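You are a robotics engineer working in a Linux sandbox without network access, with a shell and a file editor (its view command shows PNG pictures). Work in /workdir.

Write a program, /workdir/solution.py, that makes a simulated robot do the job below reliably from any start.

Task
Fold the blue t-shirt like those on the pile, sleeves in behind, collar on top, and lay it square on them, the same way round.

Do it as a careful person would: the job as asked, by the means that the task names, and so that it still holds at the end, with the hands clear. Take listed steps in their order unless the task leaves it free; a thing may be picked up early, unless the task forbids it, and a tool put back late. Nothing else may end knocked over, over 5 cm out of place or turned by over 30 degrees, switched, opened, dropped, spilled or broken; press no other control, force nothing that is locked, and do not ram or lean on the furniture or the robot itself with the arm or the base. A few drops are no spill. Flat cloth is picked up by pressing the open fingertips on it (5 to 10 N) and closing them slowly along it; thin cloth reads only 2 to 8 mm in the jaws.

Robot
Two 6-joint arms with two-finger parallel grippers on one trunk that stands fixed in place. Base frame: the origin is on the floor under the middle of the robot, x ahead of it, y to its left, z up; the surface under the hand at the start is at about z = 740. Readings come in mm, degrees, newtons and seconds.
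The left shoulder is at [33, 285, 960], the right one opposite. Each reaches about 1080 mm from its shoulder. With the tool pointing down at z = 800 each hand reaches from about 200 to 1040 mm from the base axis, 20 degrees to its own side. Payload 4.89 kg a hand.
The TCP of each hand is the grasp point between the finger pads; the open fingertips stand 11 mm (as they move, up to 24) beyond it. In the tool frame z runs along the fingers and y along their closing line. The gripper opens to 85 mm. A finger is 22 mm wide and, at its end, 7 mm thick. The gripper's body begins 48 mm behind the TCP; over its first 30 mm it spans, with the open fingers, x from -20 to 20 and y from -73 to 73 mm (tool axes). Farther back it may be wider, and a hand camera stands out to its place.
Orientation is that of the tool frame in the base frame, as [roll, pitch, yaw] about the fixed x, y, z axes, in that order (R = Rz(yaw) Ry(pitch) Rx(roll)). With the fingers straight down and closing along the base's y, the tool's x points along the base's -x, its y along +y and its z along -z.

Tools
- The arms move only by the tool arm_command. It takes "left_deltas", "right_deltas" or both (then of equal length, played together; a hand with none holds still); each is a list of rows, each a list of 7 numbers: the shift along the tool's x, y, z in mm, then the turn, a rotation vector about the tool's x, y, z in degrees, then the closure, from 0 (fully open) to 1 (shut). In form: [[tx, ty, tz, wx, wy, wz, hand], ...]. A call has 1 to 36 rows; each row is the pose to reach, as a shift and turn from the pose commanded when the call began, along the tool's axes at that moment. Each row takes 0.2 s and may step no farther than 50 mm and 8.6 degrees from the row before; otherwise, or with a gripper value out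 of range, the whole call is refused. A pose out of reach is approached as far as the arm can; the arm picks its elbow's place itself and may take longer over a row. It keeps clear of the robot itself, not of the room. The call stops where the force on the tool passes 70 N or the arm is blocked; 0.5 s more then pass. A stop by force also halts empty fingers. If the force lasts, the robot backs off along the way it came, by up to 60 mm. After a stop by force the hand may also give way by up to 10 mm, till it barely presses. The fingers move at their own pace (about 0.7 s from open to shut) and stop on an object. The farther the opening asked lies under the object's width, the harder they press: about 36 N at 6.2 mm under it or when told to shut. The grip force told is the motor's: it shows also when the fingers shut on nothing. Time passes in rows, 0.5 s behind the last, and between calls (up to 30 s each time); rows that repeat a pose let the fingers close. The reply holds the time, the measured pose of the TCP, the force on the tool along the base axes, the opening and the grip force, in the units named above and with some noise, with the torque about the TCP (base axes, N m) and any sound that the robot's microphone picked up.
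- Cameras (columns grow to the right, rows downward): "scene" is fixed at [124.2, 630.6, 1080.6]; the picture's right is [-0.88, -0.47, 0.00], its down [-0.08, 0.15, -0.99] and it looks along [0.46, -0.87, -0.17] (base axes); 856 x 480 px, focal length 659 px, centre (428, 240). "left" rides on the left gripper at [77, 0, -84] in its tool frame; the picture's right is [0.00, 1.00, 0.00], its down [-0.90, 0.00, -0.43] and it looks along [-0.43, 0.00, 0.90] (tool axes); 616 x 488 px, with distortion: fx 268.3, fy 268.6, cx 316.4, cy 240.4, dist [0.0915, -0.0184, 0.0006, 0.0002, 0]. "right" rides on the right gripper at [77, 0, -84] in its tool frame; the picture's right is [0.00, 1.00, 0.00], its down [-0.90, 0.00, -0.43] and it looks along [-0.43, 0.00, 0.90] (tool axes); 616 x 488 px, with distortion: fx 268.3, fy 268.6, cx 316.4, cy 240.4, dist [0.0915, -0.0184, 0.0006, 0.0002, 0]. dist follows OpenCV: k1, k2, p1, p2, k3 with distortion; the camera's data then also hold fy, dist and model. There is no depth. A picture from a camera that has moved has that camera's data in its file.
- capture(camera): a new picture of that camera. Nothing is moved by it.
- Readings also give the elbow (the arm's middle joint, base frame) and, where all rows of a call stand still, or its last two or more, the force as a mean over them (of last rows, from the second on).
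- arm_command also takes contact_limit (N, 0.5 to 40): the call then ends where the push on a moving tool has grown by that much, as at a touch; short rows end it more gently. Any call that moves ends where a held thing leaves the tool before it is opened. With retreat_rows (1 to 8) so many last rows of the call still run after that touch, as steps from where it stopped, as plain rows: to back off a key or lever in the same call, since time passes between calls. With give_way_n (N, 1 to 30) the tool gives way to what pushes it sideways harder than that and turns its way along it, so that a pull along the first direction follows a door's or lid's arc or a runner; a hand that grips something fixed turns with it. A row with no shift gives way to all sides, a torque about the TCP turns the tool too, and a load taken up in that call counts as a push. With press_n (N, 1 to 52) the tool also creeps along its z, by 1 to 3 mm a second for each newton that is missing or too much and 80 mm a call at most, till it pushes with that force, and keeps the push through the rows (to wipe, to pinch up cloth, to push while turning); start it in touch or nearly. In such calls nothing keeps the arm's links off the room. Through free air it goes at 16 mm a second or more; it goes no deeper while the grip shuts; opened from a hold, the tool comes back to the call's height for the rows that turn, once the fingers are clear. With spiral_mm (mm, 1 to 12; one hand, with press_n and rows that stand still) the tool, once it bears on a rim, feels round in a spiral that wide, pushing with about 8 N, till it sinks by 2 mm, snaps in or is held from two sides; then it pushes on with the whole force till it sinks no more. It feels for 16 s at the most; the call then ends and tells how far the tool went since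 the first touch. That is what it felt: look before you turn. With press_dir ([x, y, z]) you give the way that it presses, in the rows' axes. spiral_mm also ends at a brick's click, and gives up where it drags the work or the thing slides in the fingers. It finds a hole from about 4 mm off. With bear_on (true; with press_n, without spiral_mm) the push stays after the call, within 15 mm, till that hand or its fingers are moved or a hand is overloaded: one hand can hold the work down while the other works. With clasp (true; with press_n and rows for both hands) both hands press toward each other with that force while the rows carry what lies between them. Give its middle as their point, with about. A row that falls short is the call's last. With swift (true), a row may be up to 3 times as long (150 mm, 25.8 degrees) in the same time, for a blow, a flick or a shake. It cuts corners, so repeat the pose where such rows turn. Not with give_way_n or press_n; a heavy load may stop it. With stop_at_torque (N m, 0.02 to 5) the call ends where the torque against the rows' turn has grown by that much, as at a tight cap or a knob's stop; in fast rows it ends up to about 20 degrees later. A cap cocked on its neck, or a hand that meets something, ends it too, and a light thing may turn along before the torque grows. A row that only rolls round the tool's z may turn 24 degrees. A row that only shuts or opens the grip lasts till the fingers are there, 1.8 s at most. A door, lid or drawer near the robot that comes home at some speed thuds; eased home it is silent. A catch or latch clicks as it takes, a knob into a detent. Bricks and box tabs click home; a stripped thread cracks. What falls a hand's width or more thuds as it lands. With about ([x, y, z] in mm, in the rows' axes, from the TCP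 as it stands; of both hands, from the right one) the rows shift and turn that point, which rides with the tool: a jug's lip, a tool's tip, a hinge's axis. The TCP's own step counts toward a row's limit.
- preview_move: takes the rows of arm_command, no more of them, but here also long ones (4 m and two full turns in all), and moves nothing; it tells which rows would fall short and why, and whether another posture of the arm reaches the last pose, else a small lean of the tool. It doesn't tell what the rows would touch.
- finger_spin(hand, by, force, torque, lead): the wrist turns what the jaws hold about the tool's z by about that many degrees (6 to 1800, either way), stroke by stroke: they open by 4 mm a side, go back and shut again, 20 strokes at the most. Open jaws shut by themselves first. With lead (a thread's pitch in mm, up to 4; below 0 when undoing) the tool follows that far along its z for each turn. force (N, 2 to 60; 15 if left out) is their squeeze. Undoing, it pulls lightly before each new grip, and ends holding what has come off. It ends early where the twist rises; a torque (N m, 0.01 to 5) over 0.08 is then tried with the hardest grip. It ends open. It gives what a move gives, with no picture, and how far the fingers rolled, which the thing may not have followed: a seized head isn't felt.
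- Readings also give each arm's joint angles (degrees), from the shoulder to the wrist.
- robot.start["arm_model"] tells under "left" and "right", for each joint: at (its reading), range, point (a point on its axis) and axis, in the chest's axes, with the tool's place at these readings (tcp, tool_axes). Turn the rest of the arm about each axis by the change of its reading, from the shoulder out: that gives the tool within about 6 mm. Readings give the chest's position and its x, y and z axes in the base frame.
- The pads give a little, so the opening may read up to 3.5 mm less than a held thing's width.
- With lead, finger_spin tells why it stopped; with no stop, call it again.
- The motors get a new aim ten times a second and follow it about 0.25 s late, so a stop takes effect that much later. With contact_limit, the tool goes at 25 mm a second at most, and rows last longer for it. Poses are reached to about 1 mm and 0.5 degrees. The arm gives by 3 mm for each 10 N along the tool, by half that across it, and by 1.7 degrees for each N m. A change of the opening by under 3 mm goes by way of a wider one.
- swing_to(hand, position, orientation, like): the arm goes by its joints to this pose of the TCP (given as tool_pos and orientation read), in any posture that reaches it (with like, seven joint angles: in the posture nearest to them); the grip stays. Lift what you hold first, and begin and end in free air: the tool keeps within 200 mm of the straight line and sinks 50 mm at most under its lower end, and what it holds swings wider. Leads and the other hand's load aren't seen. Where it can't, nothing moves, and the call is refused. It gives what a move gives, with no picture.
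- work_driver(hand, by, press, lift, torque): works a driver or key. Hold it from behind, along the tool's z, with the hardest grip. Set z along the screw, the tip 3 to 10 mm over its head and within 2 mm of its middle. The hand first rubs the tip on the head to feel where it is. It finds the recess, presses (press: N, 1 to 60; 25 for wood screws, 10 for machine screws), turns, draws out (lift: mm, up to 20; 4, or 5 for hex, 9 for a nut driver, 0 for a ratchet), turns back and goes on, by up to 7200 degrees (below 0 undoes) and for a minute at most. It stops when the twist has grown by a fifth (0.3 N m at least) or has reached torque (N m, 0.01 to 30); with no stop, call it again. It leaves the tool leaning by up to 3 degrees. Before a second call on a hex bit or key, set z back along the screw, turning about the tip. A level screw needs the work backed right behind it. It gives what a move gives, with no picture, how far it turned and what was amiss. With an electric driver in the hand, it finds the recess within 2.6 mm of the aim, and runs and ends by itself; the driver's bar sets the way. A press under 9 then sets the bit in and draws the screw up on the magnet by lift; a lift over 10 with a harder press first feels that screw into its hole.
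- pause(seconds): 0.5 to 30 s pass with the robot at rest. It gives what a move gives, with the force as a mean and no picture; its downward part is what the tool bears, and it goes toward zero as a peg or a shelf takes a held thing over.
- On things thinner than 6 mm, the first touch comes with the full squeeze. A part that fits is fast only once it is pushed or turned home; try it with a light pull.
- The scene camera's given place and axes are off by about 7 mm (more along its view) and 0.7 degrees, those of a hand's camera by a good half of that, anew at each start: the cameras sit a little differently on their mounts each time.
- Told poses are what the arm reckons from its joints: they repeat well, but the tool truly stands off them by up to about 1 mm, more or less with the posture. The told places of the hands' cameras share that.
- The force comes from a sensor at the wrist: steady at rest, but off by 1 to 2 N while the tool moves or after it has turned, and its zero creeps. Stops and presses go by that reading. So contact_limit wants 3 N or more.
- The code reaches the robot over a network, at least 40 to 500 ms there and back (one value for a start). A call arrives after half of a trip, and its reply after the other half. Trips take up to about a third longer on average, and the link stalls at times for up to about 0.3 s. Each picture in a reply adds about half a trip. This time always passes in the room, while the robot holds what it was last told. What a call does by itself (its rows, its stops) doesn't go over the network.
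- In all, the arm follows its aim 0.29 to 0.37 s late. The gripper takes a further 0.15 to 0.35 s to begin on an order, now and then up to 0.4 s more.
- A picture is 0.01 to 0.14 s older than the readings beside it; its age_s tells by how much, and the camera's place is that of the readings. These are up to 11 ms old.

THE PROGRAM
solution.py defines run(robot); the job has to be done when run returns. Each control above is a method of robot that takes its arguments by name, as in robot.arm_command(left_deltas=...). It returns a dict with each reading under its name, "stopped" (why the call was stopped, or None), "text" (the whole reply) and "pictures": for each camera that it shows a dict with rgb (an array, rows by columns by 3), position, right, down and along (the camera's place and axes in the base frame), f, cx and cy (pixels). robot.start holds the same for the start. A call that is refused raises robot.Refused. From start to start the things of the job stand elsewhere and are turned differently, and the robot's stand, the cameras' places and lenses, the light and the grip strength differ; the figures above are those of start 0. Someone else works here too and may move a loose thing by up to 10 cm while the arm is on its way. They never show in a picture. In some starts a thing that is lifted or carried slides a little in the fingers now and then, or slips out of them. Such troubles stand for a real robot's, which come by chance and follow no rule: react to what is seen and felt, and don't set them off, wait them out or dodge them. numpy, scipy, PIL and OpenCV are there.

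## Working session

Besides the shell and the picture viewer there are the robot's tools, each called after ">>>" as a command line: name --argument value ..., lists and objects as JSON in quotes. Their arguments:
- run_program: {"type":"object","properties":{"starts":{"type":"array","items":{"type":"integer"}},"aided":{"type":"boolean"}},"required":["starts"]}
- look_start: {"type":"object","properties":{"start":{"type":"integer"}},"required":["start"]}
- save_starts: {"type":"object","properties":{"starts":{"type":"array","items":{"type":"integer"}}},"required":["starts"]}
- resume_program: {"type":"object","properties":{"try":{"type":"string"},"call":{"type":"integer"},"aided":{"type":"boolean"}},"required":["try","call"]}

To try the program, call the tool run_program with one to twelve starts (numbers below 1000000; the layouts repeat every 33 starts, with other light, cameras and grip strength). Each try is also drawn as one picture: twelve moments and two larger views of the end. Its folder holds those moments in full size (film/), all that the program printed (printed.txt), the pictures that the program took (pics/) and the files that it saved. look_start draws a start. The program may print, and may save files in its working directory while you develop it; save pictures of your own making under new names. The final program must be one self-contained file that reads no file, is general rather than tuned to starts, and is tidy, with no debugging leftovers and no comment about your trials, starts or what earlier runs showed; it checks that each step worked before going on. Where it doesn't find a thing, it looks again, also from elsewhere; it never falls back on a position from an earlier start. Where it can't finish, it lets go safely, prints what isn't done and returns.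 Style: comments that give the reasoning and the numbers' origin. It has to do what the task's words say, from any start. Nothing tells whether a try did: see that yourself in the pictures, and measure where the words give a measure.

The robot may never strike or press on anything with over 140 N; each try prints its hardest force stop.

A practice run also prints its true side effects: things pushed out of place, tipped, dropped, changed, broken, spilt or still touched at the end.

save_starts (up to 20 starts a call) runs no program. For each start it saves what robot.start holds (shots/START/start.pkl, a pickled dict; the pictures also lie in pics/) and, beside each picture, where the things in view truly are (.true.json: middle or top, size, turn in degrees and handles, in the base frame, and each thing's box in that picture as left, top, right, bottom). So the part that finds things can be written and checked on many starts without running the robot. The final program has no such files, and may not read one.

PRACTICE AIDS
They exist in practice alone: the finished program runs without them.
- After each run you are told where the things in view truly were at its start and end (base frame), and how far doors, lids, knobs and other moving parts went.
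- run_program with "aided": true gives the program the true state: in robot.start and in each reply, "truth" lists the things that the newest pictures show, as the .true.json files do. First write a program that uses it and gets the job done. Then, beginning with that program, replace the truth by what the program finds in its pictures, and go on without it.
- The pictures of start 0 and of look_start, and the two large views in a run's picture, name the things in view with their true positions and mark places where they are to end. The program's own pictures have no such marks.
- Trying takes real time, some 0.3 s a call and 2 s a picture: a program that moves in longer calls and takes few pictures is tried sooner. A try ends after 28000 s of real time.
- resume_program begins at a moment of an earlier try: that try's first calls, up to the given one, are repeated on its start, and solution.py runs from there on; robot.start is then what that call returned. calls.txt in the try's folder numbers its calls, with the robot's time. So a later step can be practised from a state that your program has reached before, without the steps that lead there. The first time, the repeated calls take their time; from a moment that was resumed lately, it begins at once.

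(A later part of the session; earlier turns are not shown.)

View /workdir/tmp/b.png

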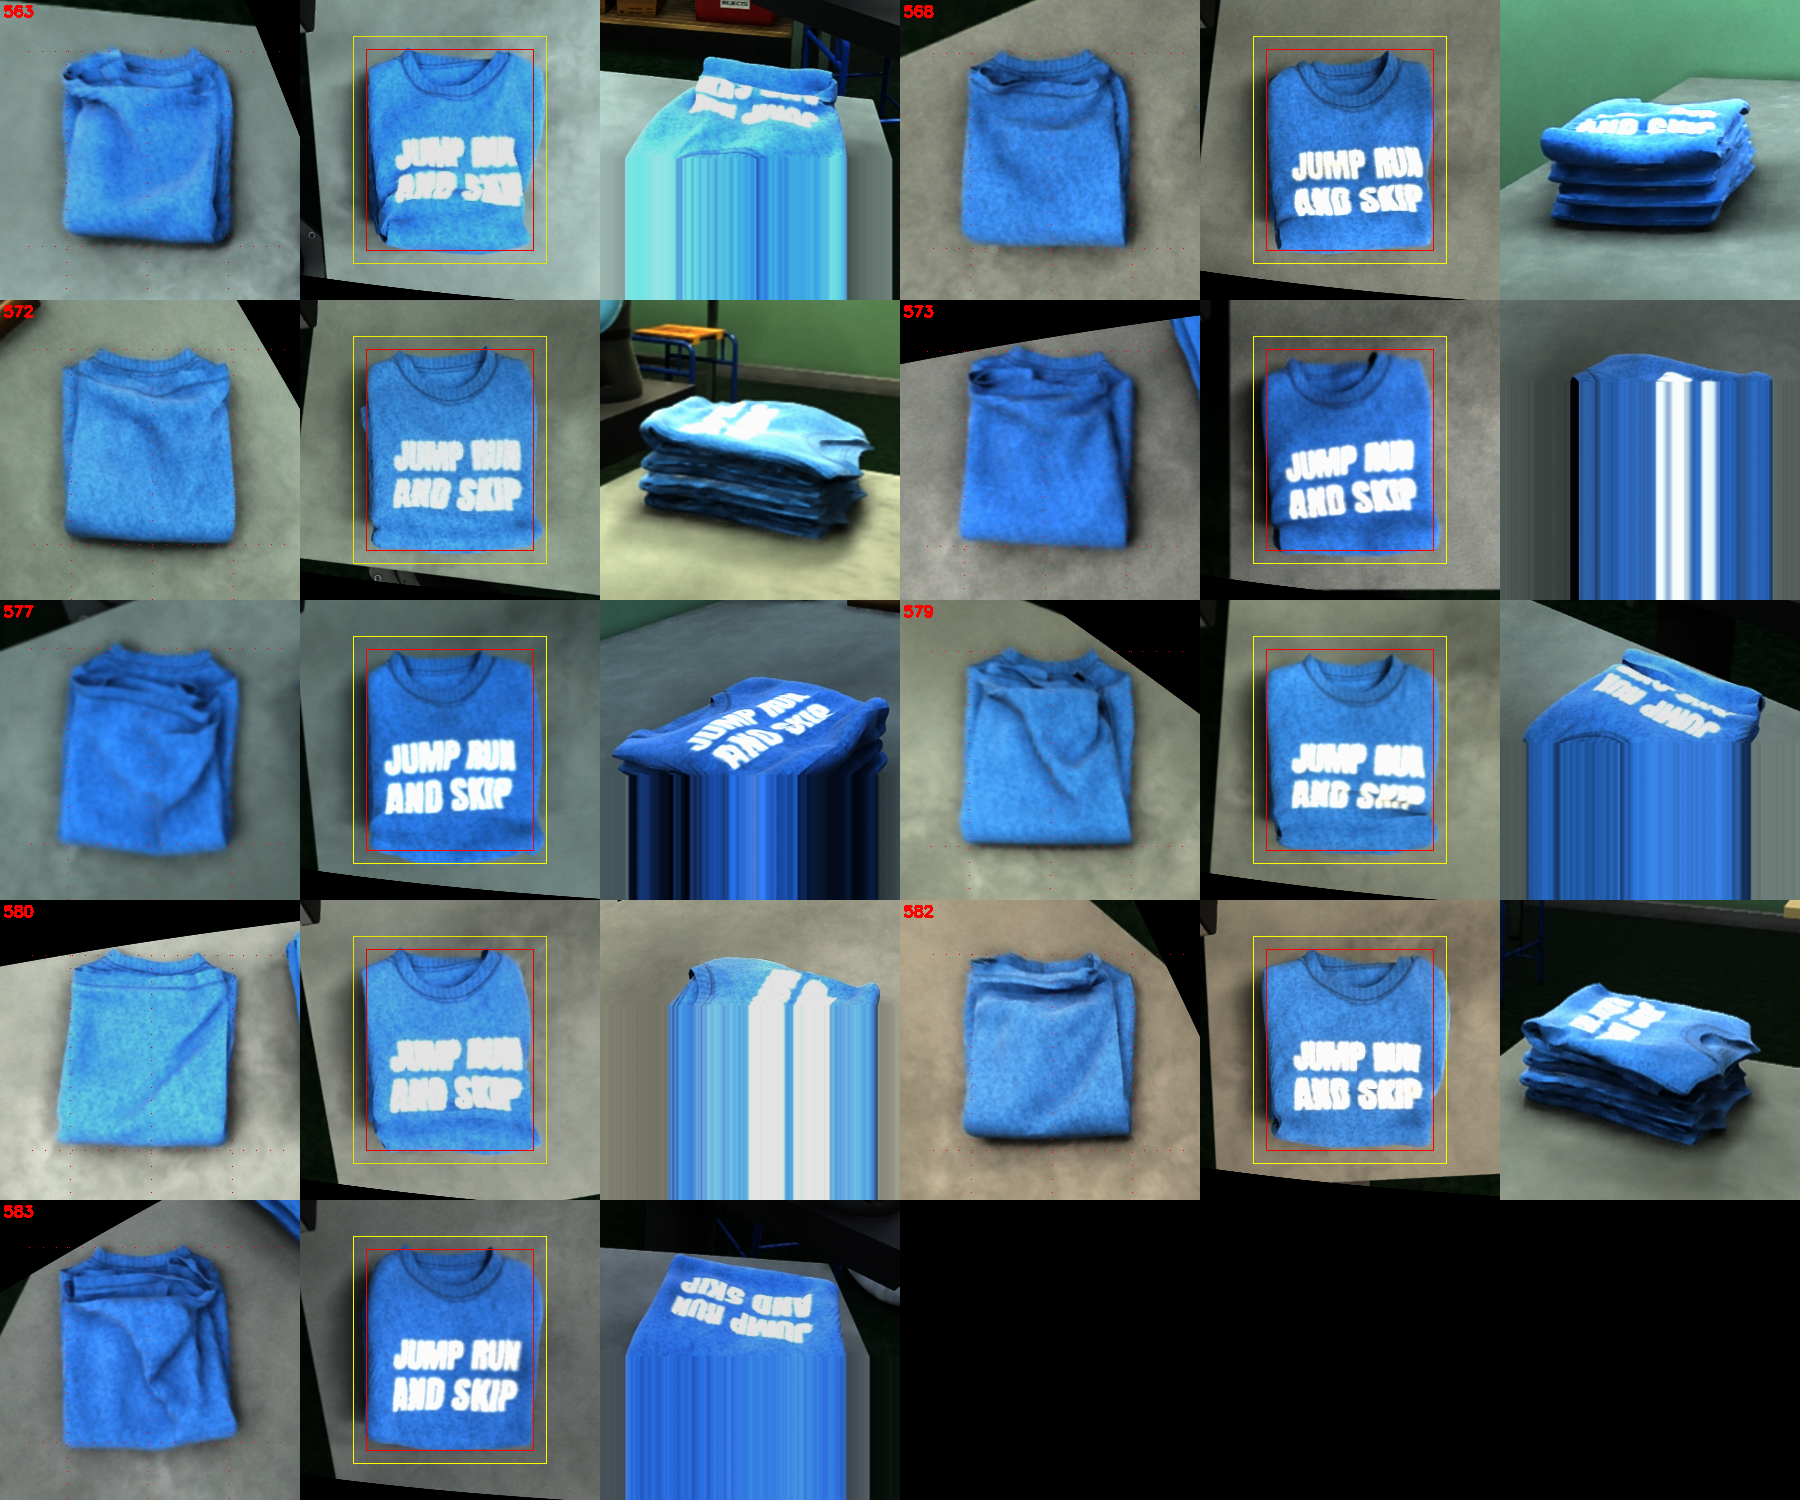

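View /workdir/tmp/a.png

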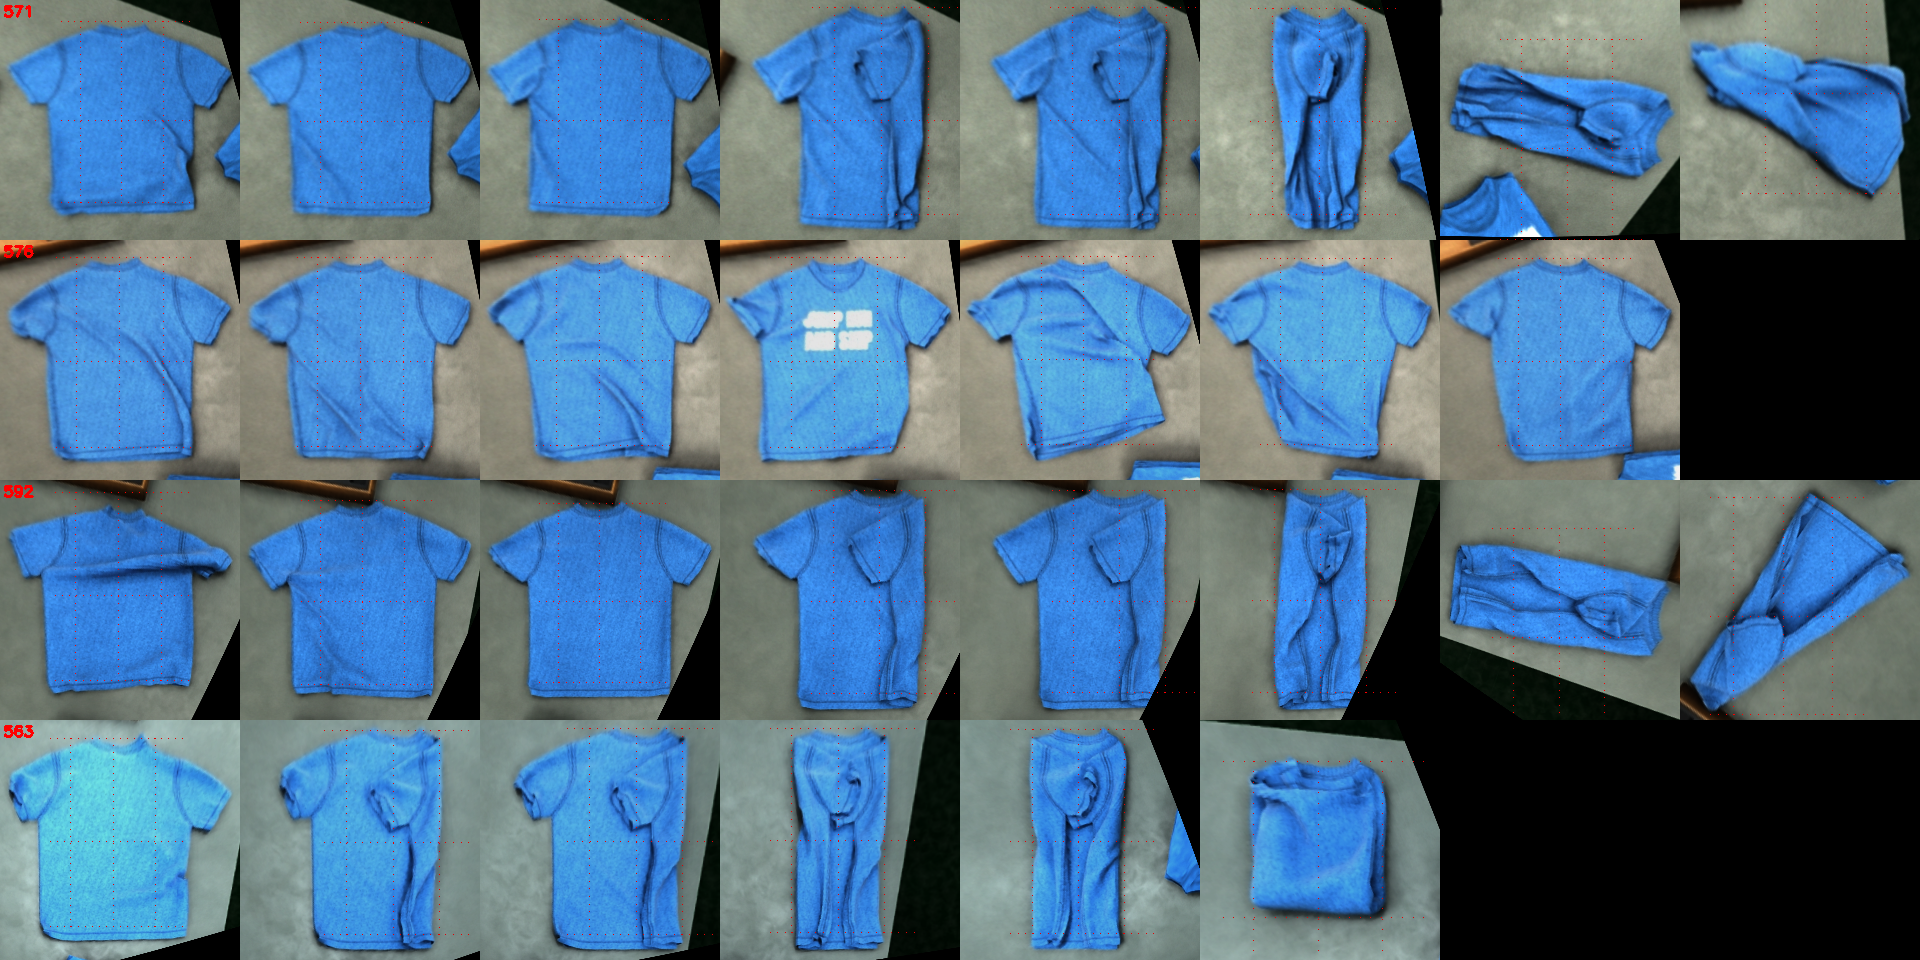

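```bash
cd /workdir/dev; wc -l p[0-9]_*.py; cat p0_head.py p1_arm.py p2_move.py
```

```text
   99 p0_head.py
   69 p1_arm.py
  237 p2_move.py
  154 p3_see.py
   91 p4_scene.py
  102 p5_shirt.py
  267 p6_hold.py
  521 p7_job.py
 1540 total
"""Fold the loose t-shirt like those on the pile and lay it on them.

1. Survey the table with the hand cameras: the pile, the loose shirt and the free room.
2. Hang the shirt up and draw it out on the table, until it is seen to lie flat and face down.
3. Fold both sides in with their sleeves, to the pile's width, and the hem up, to its length.
4. Hang the packet up by its fold and lower it onto the pile, which turns it face up.

Each step is checked by the jaws' width or in pictures; after a setback the shirt is laid out anew.
Lengths are in mm, angles in degrees, forces in newtons.
"""
from collections import namedtuple
from itertools import combinations, permutations, product
from operator import itemgetter

import numpy as np
import cv2
from scipy import ndimage
from scipy.optimize import least_squares
from scipy.spatial import cKDTree
from scipy.spatial.transform import Rotation

HANDS = ("left", "right")
UP = np.array([0.0, 0.0, 1.0])
TABLE = 740.0       # height of the table, from the robot's description
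TIP = 24.0          # shut fingertips stand this far beyond the TCP
FULL_OPEN = 85.0
CAMERA = np.array([77.0, 0.0, -84.0])       # a hand's camera, in tool axes from the TCP


def unit(v):
    v = np.asarray(v, float)
    return v / np.maximum(np.linalg.norm(v, axis=-1, keepdims=True), 1e-9)


def heading(degrees):
    return np.stack([np.cos(np.radians(degrees)), np.sin(np.radians(degrees))], -1)


def bearing(v):
    return float(np.degrees(np.arctan2(v[1], v[0])))


def cross(a, b):
    return a[..., 0] * b[..., 1] - a[..., 1] * b[..., 0]


def wrap(degrees, period=360.0):
    return (degrees + period / 2) % period - period / 2


def at(xy, height):
    """The point so high over the table."""
    return np.array([xy[0], xy[1], TABLE + height])


def mirrored(u, v):
    return np.array([[u, v], [-u, v]], float)


class Axes:
    """A garment's own axes on the table: u across, v from the collar toward the hem."""

    def __init__(self, origin, collar):
        self.origin, self.collar = np.asarray(origin, float), collar
        self.u, self.v = heading(collar + 90), -heading(collar)

    def world(self, uv):
        uv = np.asarray(uv, float)
        return self.origin + uv[..., :1] * self.u + uv[..., 1:] * self.v

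    def local(self, xy):
        return (np.asarray(xy, float) - self.origin) @ np.array([self.u, self.v]).T


def centred(shape, middle, collar):
    """The axes that put the middle of a shape on this point."""
    return Axes(Axes(middle, collar).world(-shape.mean(0)), collar)


class Setback(Exception):
    """A step did not work; the hands let go and the job is taken up afresh."""


class Impasse(Setback):
    """A setback that another attempt would not get past."""


def tool_frames(yaw, pitch=0.0, roll=0.0):
    """Tool pointing down, its camera side facing away from `yaw`, closing across `yaw`.
    Pitch swings the fingers toward `yaw` and keeps both tips level; roll swings them sideways."""
    angles = np.stack(np.broadcast_arrays(yaw, -np.asarray(pitch), roll), -1).astype(float)
    return Rotation.from_euler("ZYX", angles, degrees=True).as_matrix() @ np.diag([-1.0, 1.0, -1.0])


def tip_shortfall(opening):
    """Open fingertips end short of shut ones, by 13 mm at full opening: they swing on links."""
    return 13.0 * (max(opening - 10.0, 0.0) / (FULL_OPEN - 10.0)) ** 2


# ------------------------ The arms

class Arm:
    """Closed-form posture of one arm (elbow up, wrist ahead, as it starts) and balls that cover it."""

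    # Balls on the hand, (x, y, z, radius) in tool axes from the TCP: fingers, their links, body,
    # wrist housing, camera, and a boss on the back that stands 52 mm off the axis.
    HAND = np.array([[0, 14, 2, 16], [0, -14, 2, 16], [0, 32, -42, 25], [0, -32, -42, 25],
                     [0, 0, -90, 42], [0, 0, -140, 42], [0, 0, -190, 42], [0, 0, -235, 45],
                     [0, 0, -270, 45], [80, 0, -92, 27], [-33, 14, -88, 24], [-33, -14, -88, 24]], float)
    # Then wrist joints, forearm, elbow and upper arm, as large as the robot's own check takes them.
    RADII = np.r_[HAND[:, 3], 45, 45, 45, 45, 50, 50, 56, 72, 72, 65, 72, 74, 74, 76]

    def __init__(self, model):
        point = np.array(model["point"], float) + model["chest"]
        axis = np.array(model["axis"], float)
        self.base = point[0]
        self.side = -np.sign(axis[0][2])                       # +1 left, -1 right
        in_plane = lambda v: np.linalg.norm(v - (v @ axis[1]) * axis[1])
        self.upper = in_plane(point[3] - point[1])
        self.fore = in_plane(point[4] - point[3])
        self.offset = abs((point[5] - point[0]) @ axis[1])
        self.knuckle = abs((point[6] - point[5]) @ axis[5])
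        self.hand = abs((np.array(model["tcp"]) + model["chest"] - point[5]) @ axis[6])

    def posture(self, tip, frames):
        """For fingertips at `tip` and each tool frame: reach to spare (mm), last joint (degrees),
        how squarely the wrist is bent (0 = singular) and the balls' centres."""
        x, z = frames[..., 0], frames[..., 2]
        tcp = tip - TIP * z
        wrist = tcp - self.hand * z
        d = wrist - self.base
        radius = np.maximum(np.hypot(d[:, 0], d[:, 1]), self.offset + 1)
        swing = np.arctan2(d[:, 1], d[:, 0]) + self.side * np.arcsin(self.offset / radius)
        ahead = np.stack([np.cos(swing), np.sin(swing), 0 * swing], -1)
        across = np.cross(UP, ahead)
        out = self.side * across
        knuckle = np.cross(z, across)
        bend = np.linalg.norm(knuckle, axis=-1)
        knuckle = unit(knuckle)
        inner = wrist - self.knuckle * knuckle
        end = inner + self.offset * out
        span = np.linalg.norm(end - self.base, axis=-1)
        line = (end - self.base) / span[:, None]
        along = np.minimum((span ** 2 + self.upper ** 2 - self.fore ** 2) / (2 * span), self.upper)
        elbow = (self.base + along[:, None] * line
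                 + np.sqrt(self.upper ** 2 - along ** 2)[:, None] * np.cross(line, across))
        spin = np.degrees(np.arctan2(np.sum(np.cross(knuckle, x) * z, -1), -np.sum(knuckle * x, -1)))
        links = [inner + 30 * knuckle, inner - 25 * knuckle, end - 70 * out, end - 20 * out, end + 34 * out]
        links += [end + k * (elbow - end) for k in (0.2, 0.4, 0.6, 0.8)]
        links += [elbow] + [elbow + k * (self.base - elbow) - self.offset * out for k in (0, 0.25, 0.5)]
        links += [elbow - 185 * out]
        balls = np.concatenate([tcp[:, None] + self.HAND[:, :3] @ frames.transpose(0, 2, 1),
                                np.stack(links, 1)], 1)
        spare = np.minimum(self.upper + self.fore - span, np.minimum(span - 150, radius - self.offset - 60))
        return spare, self.side * spin, bend, balls


def gaps_between(balls_a, balls_b):
    """Least clearance between two arms for every pair of their postures."""
    a, b = balls_a.astype("f4"), balls_b.astype("f4")
    centre = a[:, 0].mean(0)
    a, b = (a - centre).reshape(-1, 3), (b - centre).reshape(-1, 3)
    d = np.sqrt(np.maximum((a * a).sum(1)[:, None] + (b * b).sum(1) - 2 * a @ b.T, 0))
    radii = Arm.RADII.astype("f4")
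    d = (d.reshape(len(balls_a), len(radii), -1) - radii[:, None]).min(1)
    return (d.reshape(len(balls_a), len(balls_b), -1) - radii).min(2)


class Stop:
    """A waypoint: for each hand a pose [x, y, z, yaw, lean x, lean y] of its fingertips. The lean is
    a wish; `kind` says how far the planner may depart from it. `speed` (mm/s) is for the way there."""

    # (pitch, roll) choices, and the cost of being 30 degrees off the wish. A pinch needs both
    # fingertips on the table, so it allows no roll; hanging cloth hardly cares how the hand leans.
    ANY = np.array([(p, r) for p in range(-84, 85, 12) for r in range(-84, 85, 12) if np.hypot(p, r) < 88], float)
    LEANS = {"pinch": (np.array([(p, 0) for p in range(-60, 61, 4)], float), 3.0),
             "low": (ANY, 1.0), "free": (ANY, 0.15)}

    def __init__(self, poses, kind="free", speed=230.0, name=None):
        self.poses, self.kind, self.speed, self.name = poses, kind, speed, name
        self.slides = {}        # how the hands shift here with their leans kept, one after the other

    def leans(self, pose):
        """The leans to choose from, and what each costs."""
        if self.kind not in self.LEANS:
            return pose[None, 4:], np.zeros(1)
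        choices, weight = self.LEANS[self.kind]
        axes = heading(pose[3] + np.array([0, 90]))
        leans = (choices + [0, (self.kind == "pinch") * axes[1] @ pose[4:]]) @ axes
        return leans, weight * ((leans - pose[4:]) ** 2).sum(1) / 900


def leaned(yaw, lean):
    """Tool frame for a yaw and a lean: the horizontal vector (degrees) that the fingers swing along."""
    lean = np.asarray(lean, float)
    tilt = np.stack([lean[..., 1], -lean[..., 0], 0 * lean[..., 0]], -1)
    return Rotation.from_rotvec(tilt, degrees=True).as_matrix() @ tool_frames(yaw)


def rows_for(steps, speed):
    """How many rows these changes of pose take. A row lasts 0.2 s and may turn by up to 8.6 degrees."""
    return np.maximum(np.linalg.norm(steps[..., :3], axis=-1) / (0.2 * speed),
                      (abs(steps[..., 3]) + np.linalg.norm(steps[..., 4:], axis=-1)) / 8.3)


class Body:
    """Plans and plays the moves of both arms."""

    IMPOSSIBLE = 1000.0

    def __init__(self, robot):
        self.robot = robot
        self.now = robot.start
        chest = np.array(robot.start["chest position"], float)
        self.arms = {h: Arm(dict(robot.start["arm_model"][h], chest=chest)) for h in HANDS}
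        self.opening = {h: FULL_OPEN for h in HANDS}
        self.ground = lambda xy, within=0: np.full(xy.shape[:-1], TABLE)

    def frame(self, hand):
        return Rotation.from_euler("xyz", self.now[hand + "_orientation"], degrees=True).as_matrix()

    def tip(self, hand):
        return np.array(self.now[hand + "_tool_pos"]) + TIP * self.frame(hand)[:, 2]

    def unwound(self, hand, tip, yaw):
        """The same yaw, counted so that going straight to it never passes the last joint's stop."""
        arm = self.arms[hand]
        ahead = bearing(tip - arm.base) + 12 * arm.side
        return ahead + wrap(yaw - ahead)

    def pose(self, hand):
        frame, tip = self.frame(hand), self.tip(hand)
        lean = unit(frame[:2, 2]) * np.degrees(np.arccos(np.clip(-frame[2, 2], -1, 1)))
        upright = leaned(0, lean).T @ frame
        yaw = np.degrees(np.arctan2(upright[0, 1], upright[0, 0]))
        joints = self.now[hand + "_joint angles"]
        rough = self.arms[hand].side * (joints[-1] - joints[0])
        return np.r_[tip, rough + wrap(yaw - rough), lean]

    def choices(self, hand, stop, pose, caution=0.0):
        """Cost and covering balls for the best leans of one hand at one waypoint. Plans for cloth that
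        is yet to be laid take `caution`: it may come to lie 25 mm off."""
        arm, (leans, cost) = self.arms[hand], stop.leans(pose)
        frames = leaned(pose[3], leans)
        spare, spin, bend, balls = arm.posture(pose[:3], frames)
        if hand in stop.slides:
            spare = np.minimum(spare, arm.posture(pose[:3] + stop.slides[hand], frames)[0])
        rough = arm.side * (pose[3] - bearing(pose[:3] - arm.base)) - 12
        spin = rough + wrap(spin - rough)
        upper = balls[:, 2:-5]
        room = (upper[..., 2] - Arm.RADII[2:-5] - self.ground(upper[..., :2])).min(1)
        post = (np.hypot(balls[..., 0] - arm.base[0], balls[..., 1]) - Arm.RADII - 50).min(1)
        least = 6 if caution or stop.kind == "pinch" else 0
        lack = np.maximum.reduce([least - spare, abs(spin) - 172 + 10 * caution, 100 * (0.3 - bend), 3 - room, -post])
        lack = np.maximum(lack, self.ground(pose[:2], 4) - 5 - pose[2])     # the fingertips may come closer
        cost = (cost + (1 + 6 * caution) * (np.maximum(35 - spare, 0) / 20) ** 2 + (np.maximum(20 - room, 0) / 15) ** 2
                + np.where(lack > 0, self.IMPOSSIBLE + 20 * lack, 0))
        keep = np.argsort(cost)[:32]
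        return cost[keep], leans[keep], balls[keep]

    def plan(self, stops, from_here=True, flips=(0, 180)):
        """Choose for each hand which way round its jaws stand, and its lean at every waypoint, so
        that all is in reach and clear (dynamic programming). Gives (cost, [(stop, poses)])."""
        hands, first = list(stops[0].poses), int(from_here)
        stops = [Stop({h: self.pose(h) for h in hands}, "start")] * first + list(stops)
        marks, steps = [0.0], [stops[0]]
        for i, (before, stop) in enumerate(zip(stops, stops[1:])):
            way = max(np.linalg.norm(stop.poses[h][:3] - before.poses[h][:3]) for h in hands)
            # The first leg is cut finer: there the wrists turn far and the hands pass each other.
            parts = int(way // 70) + 4 if before.kind == "start" else int(way // 110) + 1
            marks += [i + k / parts for k in range(1, parts + 1)]
            steps += [Stop(None, "free", stop.speed)] * (parts - 1) + [stop]
        options = {h: [] for h in hands}
        for h in hands:
            for flip in flips:
                poses = np.array([stop.poses[h] for stop in stops])
                poses[first:, 3] += self.unwound(h, poses[first, :3], poses[first, 3] + flip) - poses[first, 3]
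                track = np.column_stack([np.interp(marks, range(len(stops)), column) for column in poses.T])
                options[h].append((track, [self.choices(h, step, pose, 1 - first) for step, pose in zip(steps, track)]))
        best = (np.inf, None)
        bound = lambda pair: sum(c[0][0] for _, table in pair for c in table[first:])
        for pair in sorted(product(*options.values()), key=bound):
            if bound(pair) >= best[0]:
                break
            cost, leans = self.cheapest_leans(steps, [table for _, table in pair], 1 - first)
            cost += sum(np.abs(np.diff(track[:, 3])).sum() for track, _ in pair) / 300
            tracks = {h: np.column_stack([pair[k][0][:, :4], np.array(leans)[:, k]]) for k, h in enumerate(hands)}
            cost += self.IMPOSSIBLE * self.brushing(tracks)
            if cost < best[0]:
                best = (cost, [(step, {h: tracks[h][i] for h in hands}) for i, step in enumerate(steps)][first:])
        return best

    def brushing(self, tracks):
        """Whether the arms would touch between waypoints that are clear themselves."""
        balls = []
        for hand, track in tracks.items():
            poses = np.concatenate([track[:-1] + part * np.diff(track, axis=0) for part in (0.33, 0.67)])
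            balls.append(self.arms[hand].posture(poses[:, :3], leaned(poses[:, 3], poses[:, 4:]))[3])
        return gaps_between(*balls).diagonal().min() < 2

    def cheapest_leans(self, steps, tables, caution):
        total, back, previous = 0.0, [], None
        for i, step in enumerate(steps):
            first = tables[0][i]
            second = tables[1][i] if len(tables) == 2 else (np.zeros(1), np.zeros((1, 2)), None)
            cost = first[0][:, None] + second[0]
            if second[2] is not None:
                slides = np.cumsum([np.zeros(3)] + [s * slide for s, slide in zip((1, -1), step.slides.values())], 0)
                gap = np.min([gaps_between(first[2] + slide, second[2]) for slide in slides], 0) - 6 * caution
                cost = (cost + (np.maximum(35 - gap, 0) / 20) ** 2 + (np.clip(16 - gap, 0, 20) / 3) ** 2
                        + self.IMPOSSIBLE * (gap < 8))
            if step.kind == "start":
                cost = 0 * cost
            if previous is not None:
                change = [((old[:, None] - new[1]) ** 2).sum(2) / 1200 for old, new in zip(previous, (first, second))]
                half = total[:, None, :] + change[0][:, :, None]
                whole = half.min(0)[:, :, None] + change[1]
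                back.append((half.argmin(0), whole.argmin(1)))
                total = whole.min(1)
            total = total + cost
            previous = (first[1], second[1])
        picks = [np.unravel_index(total.argmin(), total.shape)]
        for from_first, from_second in back[::-1]:
            b = from_second[picks[0]]
            picks.insert(0, (from_first[picks[0][0], b], b))
        return total.min(), [[table[i][1][pick[k]] for k, table in enumerate(tables)] for i, pick in enumerate(picks)]

    def command(self, tracks, **options):
        """One call: for each hand a list of poses, at the opening last set for it."""
        rows = {}
        for hand, poses in tracks.items():
            origin, axes = np.array(self.now[hand + "_tool_pos"]), self.frame(hand)
            rows[hand + "_deltas"], pose = [], self.pose(hand)
            for aim in poses:
                step = aim - pose
                step[3] = wrap(step[3])
                pose = pose + step / max(1.0, rows_for(step, 230.0))     # a hand that fell short catches up
                frame = leaned(pose[3], pose[4:])
                shift = axes.T @ (pose[:3] - TIP * frame[:, 2] - origin)
                turn = Rotation.from_matrix(axes.T @ frame).as_rotvec(degrees=True)
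                rows[hand + "_deltas"].append([*map(float, shift), *map(float, turn), self.closure(hand)])
        self.now = self.robot.arm_command(**rows, **options)

    def closure(self, hand):
        return float(np.clip(1 - self.opening[hand] / FULL_OPEN, 0, 1))

    def play(self, route, until=None, **options):
        """Follow a planned route up to the waypoint of that name, and take that part off it."""
        part = []
        while route and not (part and until and part[-1][0].name == until):
            part.append(route.pop(0))
        hands = list(part[0][1])
        knots = {h: np.array([self.pose(h)] + [poses[h] for _, poses in part]) for h in hands}
        speeds = np.array([stop.speed for stop, _ in part])
        spans = np.max([rows_for(np.diff(knots[h], axis=0), speeds) for h in hands], axis=0, initial=0.05)
        clock = np.r_[0, np.cumsum(spans)]
        # Shorter first and last rows keep hanging cloth from swinging.
        count = int(np.ceil(clock[-1] + 1.0))
        pace = np.ones(count)
        pace[[0, -1]] = 0.5
        times = np.cumsum(pace) * clock[-1] / pace.sum()
        tracks = {h: np.column_stack([np.interp(times, clock, column) for column in knots[h].T]) for h in hands}
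        begin = 0
        while begin < count:
            end = min(begin + 36, count)
            for h in hands:       # a rotation vector cannot tell half a turn or more
                far = np.flatnonzero(np.abs(tracks[h][begin:end, 3:] - tracks[h][begin, 3:]).sum(1) > 165)
                end = begin + far[0] if len(far) else end
            self.command({h: tracks[h][begin:end] for h in hands}, **options)
            # A row that is a little out of reach ends the call; the rest is still good.
            off = np.max([np.linalg.norm((tracks[h][begin:end] - self.pose(h)) * [1, 1, 1, 0, 1, 1], axis=1)
                          + abs(wrap(tracks[h][begin:end, 3] - self.pose(h)[3])) for h in hands], 0)
            if self.now["stopped"] or off.min() > 20:
                return False
            begin = end if off[-1] < 10 else begin + off.argmin() + 1
        return True

    def grip(self, openings, rows=1, shifts=None, **options):
        """Move the fingers in so many equal steps, while the hands make the given shifts (base axes)."""
        deltas = {}
        for hand, opening in openings.items():
            before = np.r_[np.zeros(6), self.closure(hand)]
            self.opening[hand] = opening
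            shift = self.frame(hand).T @ shifts[hand] if shifts else np.zeros(3)
            deltas[hand + "_deltas"] = np.linspace(before, np.r_[shift, 0, 0, 0, self.closure(hand)], rows + 1)[1:].tolist()
        self.now = self.robot.arm_command(**deltas, **options)

    def viewpoint(self, hand, target, distance, yaw, aside):
        """Pose that has `target` in the middle of the finger-free part of the picture, from as
        nearly above `target + aside` as the arm reaches."""
        arm = self.arms[hand]
        home = unit(arm.base[:2] - target[:2])
        best = (np.inf, None)
        for slant in range(-24, 60, 4):
            ray = unit(np.r_[-aside / distance - np.tan(np.radians(slant)) * home, -1])
            # That middle lies 10 degrees off the fingers' direction.
            lean = unit(ray[:2]) * np.degrees(np.arccos(-ray[2])) - 10 * heading(yaw)
            tip = target - distance * ray - leaned(yaw, lean) @ (CAMERA - [0, 0, TIP])
            pose = np.r_[tip, self.unwound(hand, tip, yaw), lean]
            cost = self.choices(hand, Stop(None, "fixed"), pose)[0][0] + abs(slant) / 8
            if cost < best[0]:
                best = (cost, pose)
        return best[1]
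```

```bash
cd /workdir/dev; cat p6_hold.py
```

```text
# ------------------------ Ways to handle the cloth

OPENING = 44.0      # jaws before a pinch: the inner finger INSET inside the edge, the outer one clear of it
INSET = 28.0
LAYER = 0.8         # what one layer of this cloth adds to the jaws' reading
DRAG = 50.0         # laid cloth is pulled this much farther, which smooths it
GRIP_U = 60.0       # two hands side by side, leaning apart, can pinch this far off the middle
PIN = 40.0          # a pinch this deep in the packet's fold holds its flaps too
LEVEL = 16.0        # the line from cuff to hem corner runs at this angle to the shirt's length
SCOOP = 10.0        # tilt of the jaws at an edge 8 mm thick
ON_FLAP = np.array([(60, 70), (45, 390)])       # where fingertips press to slide a shirt with one side folded in,
ON_STRIP = np.array([(0, 60), (0, 395)])        # and one with both
REACH = 1085.0      # from the shoulder, with the hand in line with the arm and 20 mm to spare

# The inner finger comes down on `point` and stays there, so that the garment is not dragged; the
# outer one slides in from the bearing `outward`, which may be varied within `turns` to gain reach.
# Tilting the jaws by `scoop` keeps the outer finger on the table beside a thick edge. A good
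# pinch holds at least so many `layers`.
Pinch = namedtuple("Pinch", "point outward turns scoop layers opening", defaults=(0.0, 2, OPENING))
# Where both hands' fingertips go next, at one height or each at its own.
Leg = namedtuple("Leg", "points height kind speed name", defaults=("low", 150.0, None))


def corner_drop(pose):
    """A leaning fingertip, 22 mm wide, comes down with its corner."""
    return 11 * np.sin(np.radians(np.linalg.norm(pose[4:])))


def askew(way, pinch):
    """The cost of a turned pinch: it gathers more cloth, which puts a fold 1 mm off for every 3 degrees."""
    return ((way - pinch.outward) / 14) ** 2


class Hold:
    """The planned route on which two hands pinch the cloth, carry it along legs and rise again."""

    def __init__(self, body, pinches, legs, level=0.0, stiff=False, from_here=True):
        self.opening = pinches[0].opening
        self.forward = unit(np.mean(legs[-1].points, 0) - np.mean(legs[-2].points, 0))
        legs = legs + [Leg(legs[-1].points + 25 * self.forward, legs[-1].height + 70)]
        held = np.array([pinch.point for pinch in pinches])
        rough = awkwardness(body, [(held, 0)] + [leg[:2] for leg in legs])

        def planned(k, ways):
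            hands, ways = HANDS[::1 - 2 * k], np.array(ways)
            stops = self.stops(hands, held, ways, legs, level)
            for stop, (h, way, pinch) in product(stops[:2], zip(hands, ways, pinches)):
                stop.poses[h][4:] = -pinch.scoop * heading(way)
            shifts = [np.r_[-self.opening / 2 * heading(way), 0] for way in ways]
            stops[1].slides = dict(zip(hands, shifts))
            cost, route = body.plan(stops, from_here)
            cost += 2 * rough[k] + sum(map(askew, ways, pinches))
            return cost, route, stops, list(zip(hands, shifts, pinches)), k

        best = (np.inf,)
        for k in np.argsort(rough):
            if rough[k] < min(rough) + (3 if best[0] < body.IMPOSSIBLE else 8):
                ways = [self.easiest_way(body, h, pinch) for h, pinch in zip(HANDS[::1 - 2 * k], pinches)]
                best = min(best, planned(k, ways), key=itemgetter(0))
        if 1 <= best[0] / body.IMPOSSIBLE < 6:     # what suits each hand alone may not suit both
            fans = [pinch.outward + np.linspace(*pinch.turns, 3) for pinch in pinches]
            best = min(best, *(planned(best[-1], ways) for ways in product(*fans)), key=itemgetter(0))
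        self.cost, self.route, stops, self.pinches, _ = best
        if stiff and self.cost < body.IMPOSSIBLE:
            cost, route = body.plan(self.untwisted(stops, self.route), from_here)
            self.route = route if cost < body.IMPOSSIBLE else self.route
        for stop, poses in self.route:
            for pose in poses.values():
                pose[2] += corner_drop(pose) * (stop.name in ("down", "laid"))

    @staticmethod
    def easiest_way(body, hand, pinch):
        """A pinching hand can lean only across its closing line, so far away that line must turn."""
        def cost(way):
            tip = at(pinch.point + pinch.opening / 2 * heading(way), 0)
            poses = [np.r_[tip, body.unwound(hand, tip, way + turn), 0, 0] for turn in (90, -90)]
            return askew(way, pinch) + 2 * min(body.choices(hand, Stop(None, "pinch"), pose)[0][0] for pose in poses)

        return min(pinch.outward + np.arange(min(pinch.turns), max(pinch.turns) + 1, 12), key=cost)

    def stops(self, hands, held, ways, legs, level):
        """Both hands turn with the line between them, and never the way round that crosses the arms."""
        sides = np.array([1, -1] if hands == HANDS else [-1, 1])

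        def stop(points, height, turn, *rest):
            places = zip(hands, points, height + np.zeros(2), ways + 90 + turn)
            return Stop({h: np.r_[at(p, z), yaw, 0, 0] for h, p, z, yaw in places}, *rest)

        def state(points, height):
            line = sides @ points
            return np.r_[np.mean(points, 0), 90 + wrap(bearing(line) - 90), np.linalg.norm(line), height + np.zeros(2)]

        jaws = held + self.opening / 2 * heading(ways)
        stops = [stop(jaws, level + 90, 0, "pinch", 230.0, "over"),
                 stop(jaws, level + 3 - tip_shortfall(self.opening), 0, "pinch", 120.0, "down")]
        first = before = state(held, level)
        for leg in legs:
            after = state(leg.points, leg.height)
            for step in np.linspace(before, after, int(abs(after[2] - before[2]) // 22) + 2)[1:]:
                points = step[:2] + np.outer(sides, heading(step[2])) * step[3] / 2
                stops.append(stop(points, step[4:], step[2] - first[2], leg.kind, leg.speed))
            stops[-1].name, before = leg.name, after
        return stops

    def width(self):
        left, right = (self.route[-1][1][h][:3] for h in HANDS)
        return np.linalg.norm(left - right)

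    def narrow(self, body, width, until=None):
        """Bring the hands to no more than this far apart, up to the waypoint of that name; there
        they must have room to part again."""
        stops = [Stop(poses, stop.kind, stop.speed, stop.name) for stop, poses in self.route]
        for stop in stops:
            line = stop.poses["left"][:3] - stop.poses["right"][:3]
            step = unit(line) * max(np.linalg.norm(line) - width, 0) / 2
            steps = dict(zip(HANDS, (-step, step)))
            for h, pose in stop.poses.items():
                out = pose[:3] + steps[h] - body.arms[h].base
                pose[:3] = body.arms[h].base + unit(out) * min(np.linalg.norm(out), REACH + 12)
            if until and stop.name == until:
                stop.slides = {h: -steps[h] for h in stop.poses}
                break
        cost, route = body.plan(stops, flips=(0,))
        self.route = route if cost < body.IMPOSSIBLE else self.route

    @staticmethod
    def untwisted(stops, route):
        """A thick packet would be wrung if the hands pitched while they hold it, so they wish for
        the pitch that the hardest waypoint needs from the pinch on."""
        for h in HANDS:
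            pitch = max((poses[h][4:] @ heading(poses[h][3]) for stop, poses in route if stop.poses), key=abs)
            for stop, poses in route:
                if stop.poses:
                    stop.poses[h][4:] += pitch * heading(poses[h][3])
        return stops


def awkwardness(body, path):
    """A quick guess at what a hold costs, for each way of sharing it between the hands. `path`
    lists (pair of points, height); the pairs may be whole arrays of candidates."""
    bases = np.array([body.arms[h].base[:2] for h in HANDS])
    costs = [0.0, 0.0]
    for k, order in enumerate((1, -1)):
        for points, height in path:
            points = points[..., ::order, :]
            # Upright hands reach 920 mm and leaning ones 1060, less above the shoulders.
            far = np.linalg.norm(points - bases, axis=-1) + 0.15 * np.maximum(height - 220, 0)
            reach = np.maximum([(far - 860) / 100, (far - 1020) / 15, (380 - points[..., 0]) / 70], 0)
            uncrossed = cross(unit(points - bases), unit(points[..., :1, :] - points[..., 1:, :])).max(-1)
            costs[k] = costs[k] + ((reach ** 2).sum((0, -1)) + (np.maximum(0.8 - uncrossed, 0) / 0.3) ** 2) / len(path)
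    return costs


def laying(body, pinches, ends, way, hang, peel=None):
    """Lift cloth until it hangs free, `hang` below each hand, and draw it down along `way`. The
    hands go DRAG farther than they sink, so that what already lies on the table is pulled smooth.
    A hand that cannot reach back so far begins later, but still behind its part of the cloth.
    Spread cloth is lifted by way of `peel`, over itself: dragged along, it would fold together."""
    held, hang = np.array([pinch.point for pinch in pinches]), hang + np.zeros(2)
    start = ends - (hang[:, None] + DRAG) * way
    bases = np.array([arm.base for arm in body.arms.values()]) - TABLE * UP
    bases = min((bases, bases[::-1]), key=lambda pair: np.linalg.norm(start - pair[:, :2], axis=1).max())
    latest = DRAG - 15 + hang.max() - hang

    def beyond(points, height):
        return np.hypot(np.linalg.norm(points - bases[:, :2], axis=-1), height - bases[:, 2]) > REACH

    def aloft(gone, height, name=None):
        points = start + np.linspace(gone, np.maximum(gone, latest), 20)[..., None] * way
        return Leg(points[np.minimum(beyond(points, height).sum(0), 19), [0, 1]], height, "free", 230.0, name)

    lift = [Leg(held, 100, speed=200.0)]
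    if peel is not None:
        part = next((k for k in (1.0, 0.8, 0.6) if not beyond(held + k * peel, 0.7 * hang).any()), 0.4)
        lift = [Leg(held + 50 * unit(peel), 75, speed=200.0), Leg(held + part * peel, 0.7 * hang, "free", 230.0)]
    return pinches, lift + [aloft(0 * hang, hang + 20, "hung"), aloft(25 + 0 * hang, hang - 15),
                            aloft(25 + (hang - 80) / 4, hang - 15 - (hang - 70) / 4),
                            Leg(ends - (70 + 0.7 * DRAG) * way, 55, speed=230.0), Leg(ends, 8, speed=120.0, name="laid")]


def cuff_pinch(axes, corner, turns):
    side = np.sign(corner[0])
    return Pinch(axes.world(corner + [-side * INSET, 4]), bearing(side * axes.u), side * np.array(turns))


def side_points(side):
    """Where a hold by cuff and hem corner sits, in the flat shirt's axes."""
    return np.array([CUFF - [12, 3], HEM - 10]) * [side, 1]


def side_lay(body, axes, corners, place, side, slant, peel, lift=np.inf):
    """Take the shirt by the two corners of a side, lift it whole or by `lift`, and lay these corners at the
    given side of `place`, coming `slant` degrees from the collar's end. What the pinches gather up brings
    the shirt 15 mm after the hands."""
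    cuff, out = cuff_pinch(axes, corners[0], (-72, 36)), np.sign(corners[0, 0]) * axes.u
    diagonal = unit(out + axes.v)
    hem = Pinch(axes.world(corners[1]) - INSET * diagonal, bearing(diagonal), (-48, 60))
    held, up = side_points(1), heading(slant)
    hang = np.minimum((held - CUFF * [-1, 1]) @ up - 10, lift)
    return laying(body, [cuff, hem], place.world((held - 15 * up) * [side, 1]), up @ [side * place.u, place.v],
                  hang, -0.5 * hang.max() * up @ [out, axes.v] if peel else None)


def turning(starts, ends, drop):
    """Turn an edge over. The hands go straight up to above the fold and straight down again, so that
    the cloth always hangs slack from them and what lies on the table is not pulled along."""
    way = np.linalg.norm(ends - starts, axis=1)
    return [Leg(starts + part * (ends - starts), part * drop + rise * way, name=name) for part, rise, name in
            ((0.15, 0.2, None), (0.42, 0.42, None), (0.58, 0.42, None), (0.85, 0.17, None), (1.0, 0.0, "laid"))]


def fold_line(v, width):
    """How far from the middle a side is folded. The fold runs narrower toward the hem, so that the
    lower half later hides behind the upper."""
    return width / 2 - np.interp(v, (CUFF[1], HEM[1]), (1, 13))


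def side_fold(axes, corners, width):
    """Sleeve and hem corner go in together; the bend itself takes up about 12 mm. Neither outer
    finger may come from the other hand's side: it would gather up the cloth between the hands."""
    side = np.sign(corners[0, 0])
    pinches = [cuff_pinch(axes, corners[0], (-36, 24)),
               Pinch(axes.world(corners[1] - [side * INSET, 18]), bearing(side * axes.u), (0, 36 * side))]
    # Ripples in the hem come out as it is lifted, so its way is that of a smooth shirt's corner.
    starts = np.array([abs(axes.local(pinches[0].point)), HEM - (INSET + 4, 22)])
    ends = np.column_stack([2 * fold_line(starts[:, 1], width) + 12 - starts[:, 0], starts[:, 1] + [5, -5]])
    return pinches, turning(axes.world(starts * [side, 1]), axes.world(ends * [side, 1]), 12)


def near_side(axes):
    """The side of a flat shirt that lies toward the robot."""
    return 1 if axes.u @ axes.world((0, HEM[1] / 2)) < 0 else -1


def sliding(axes, place, points):
    """Shut fingertips, pressed on folded cloth at these points, draw the shirt to another place:
    it slips more easily on the table than under them."""
    presses = [Pinch(p, bearing(p) + 90, (-48, 48), layers=0, opening=0.0) for p in axes.world(points)]
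    return presses, [Leg(axes.world(points), 4, "pinch"), Leg(place.world(points), 4, "pinch", 90.0, "laid")], 4.0, True


def hem_fold(axes, hem_points, length):
    """The hem goes up behind the shoulders. The thick bend takes up about 20 mm."""
    starts = hem_points - [0, INSET]
    ends = np.column_stack([starts[:, 0], 2 * length - starts[:, 1] + 20])
    starts, ends = axes.world(starts), axes.world(ends)
    return [Pinch(p, bearing(axes.v), (-36, 36), SCOOP, 3) for p in starts], turning(starts, ends, 20), 2.0


def stacking(axes, length, pile, short=0.0):
    """Hang the packet up by its fold, which pins all flaps, set its collar on the pile's collar
    and lower it toward the pile's fold: that turns it face up. The first stretch is steep, so that
    the hem too, which hangs 40 mm higher, lands near the collar. `axes` start at the packet's collar."""
    held = axes.world(mirrored(GRIP_U, length - PIN))
    hang = length + 26 - PIN
    over_pile = lambda v: pile.axes.world(mirrored(-GRIP_U, v + short - length / 2))
    legs = [Leg(held - 0.3 * hang * axes.v, 0.68 * hang),
            Leg(held - 0.8 * hang * axes.v, hang + 20),
            Leg(held - 0.8 * hang * axes.v, hang + pile.height + 40, name="hung"),
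            Leg(over_pile(-4), hang + pile.height + 40, speed=180.0, name="above"),
            Leg(over_pile(-4), hang + pile.height, speed=100.0),
            Leg(over_pile(14), hang + pile.height - 36, speed=100.0),
            Leg(over_pile(0.53 * hang), 0.62 * hang + pile.height, speed=120.0),
            Leg(over_pile(hang - 19), pile.height + 19, speed=120.0, name="laid")]
    return [Pinch(p, bearing(axes.v), (-24, 24), SCOOP, 6, PIN + 12) for p in held], legs, 5.0, True
```

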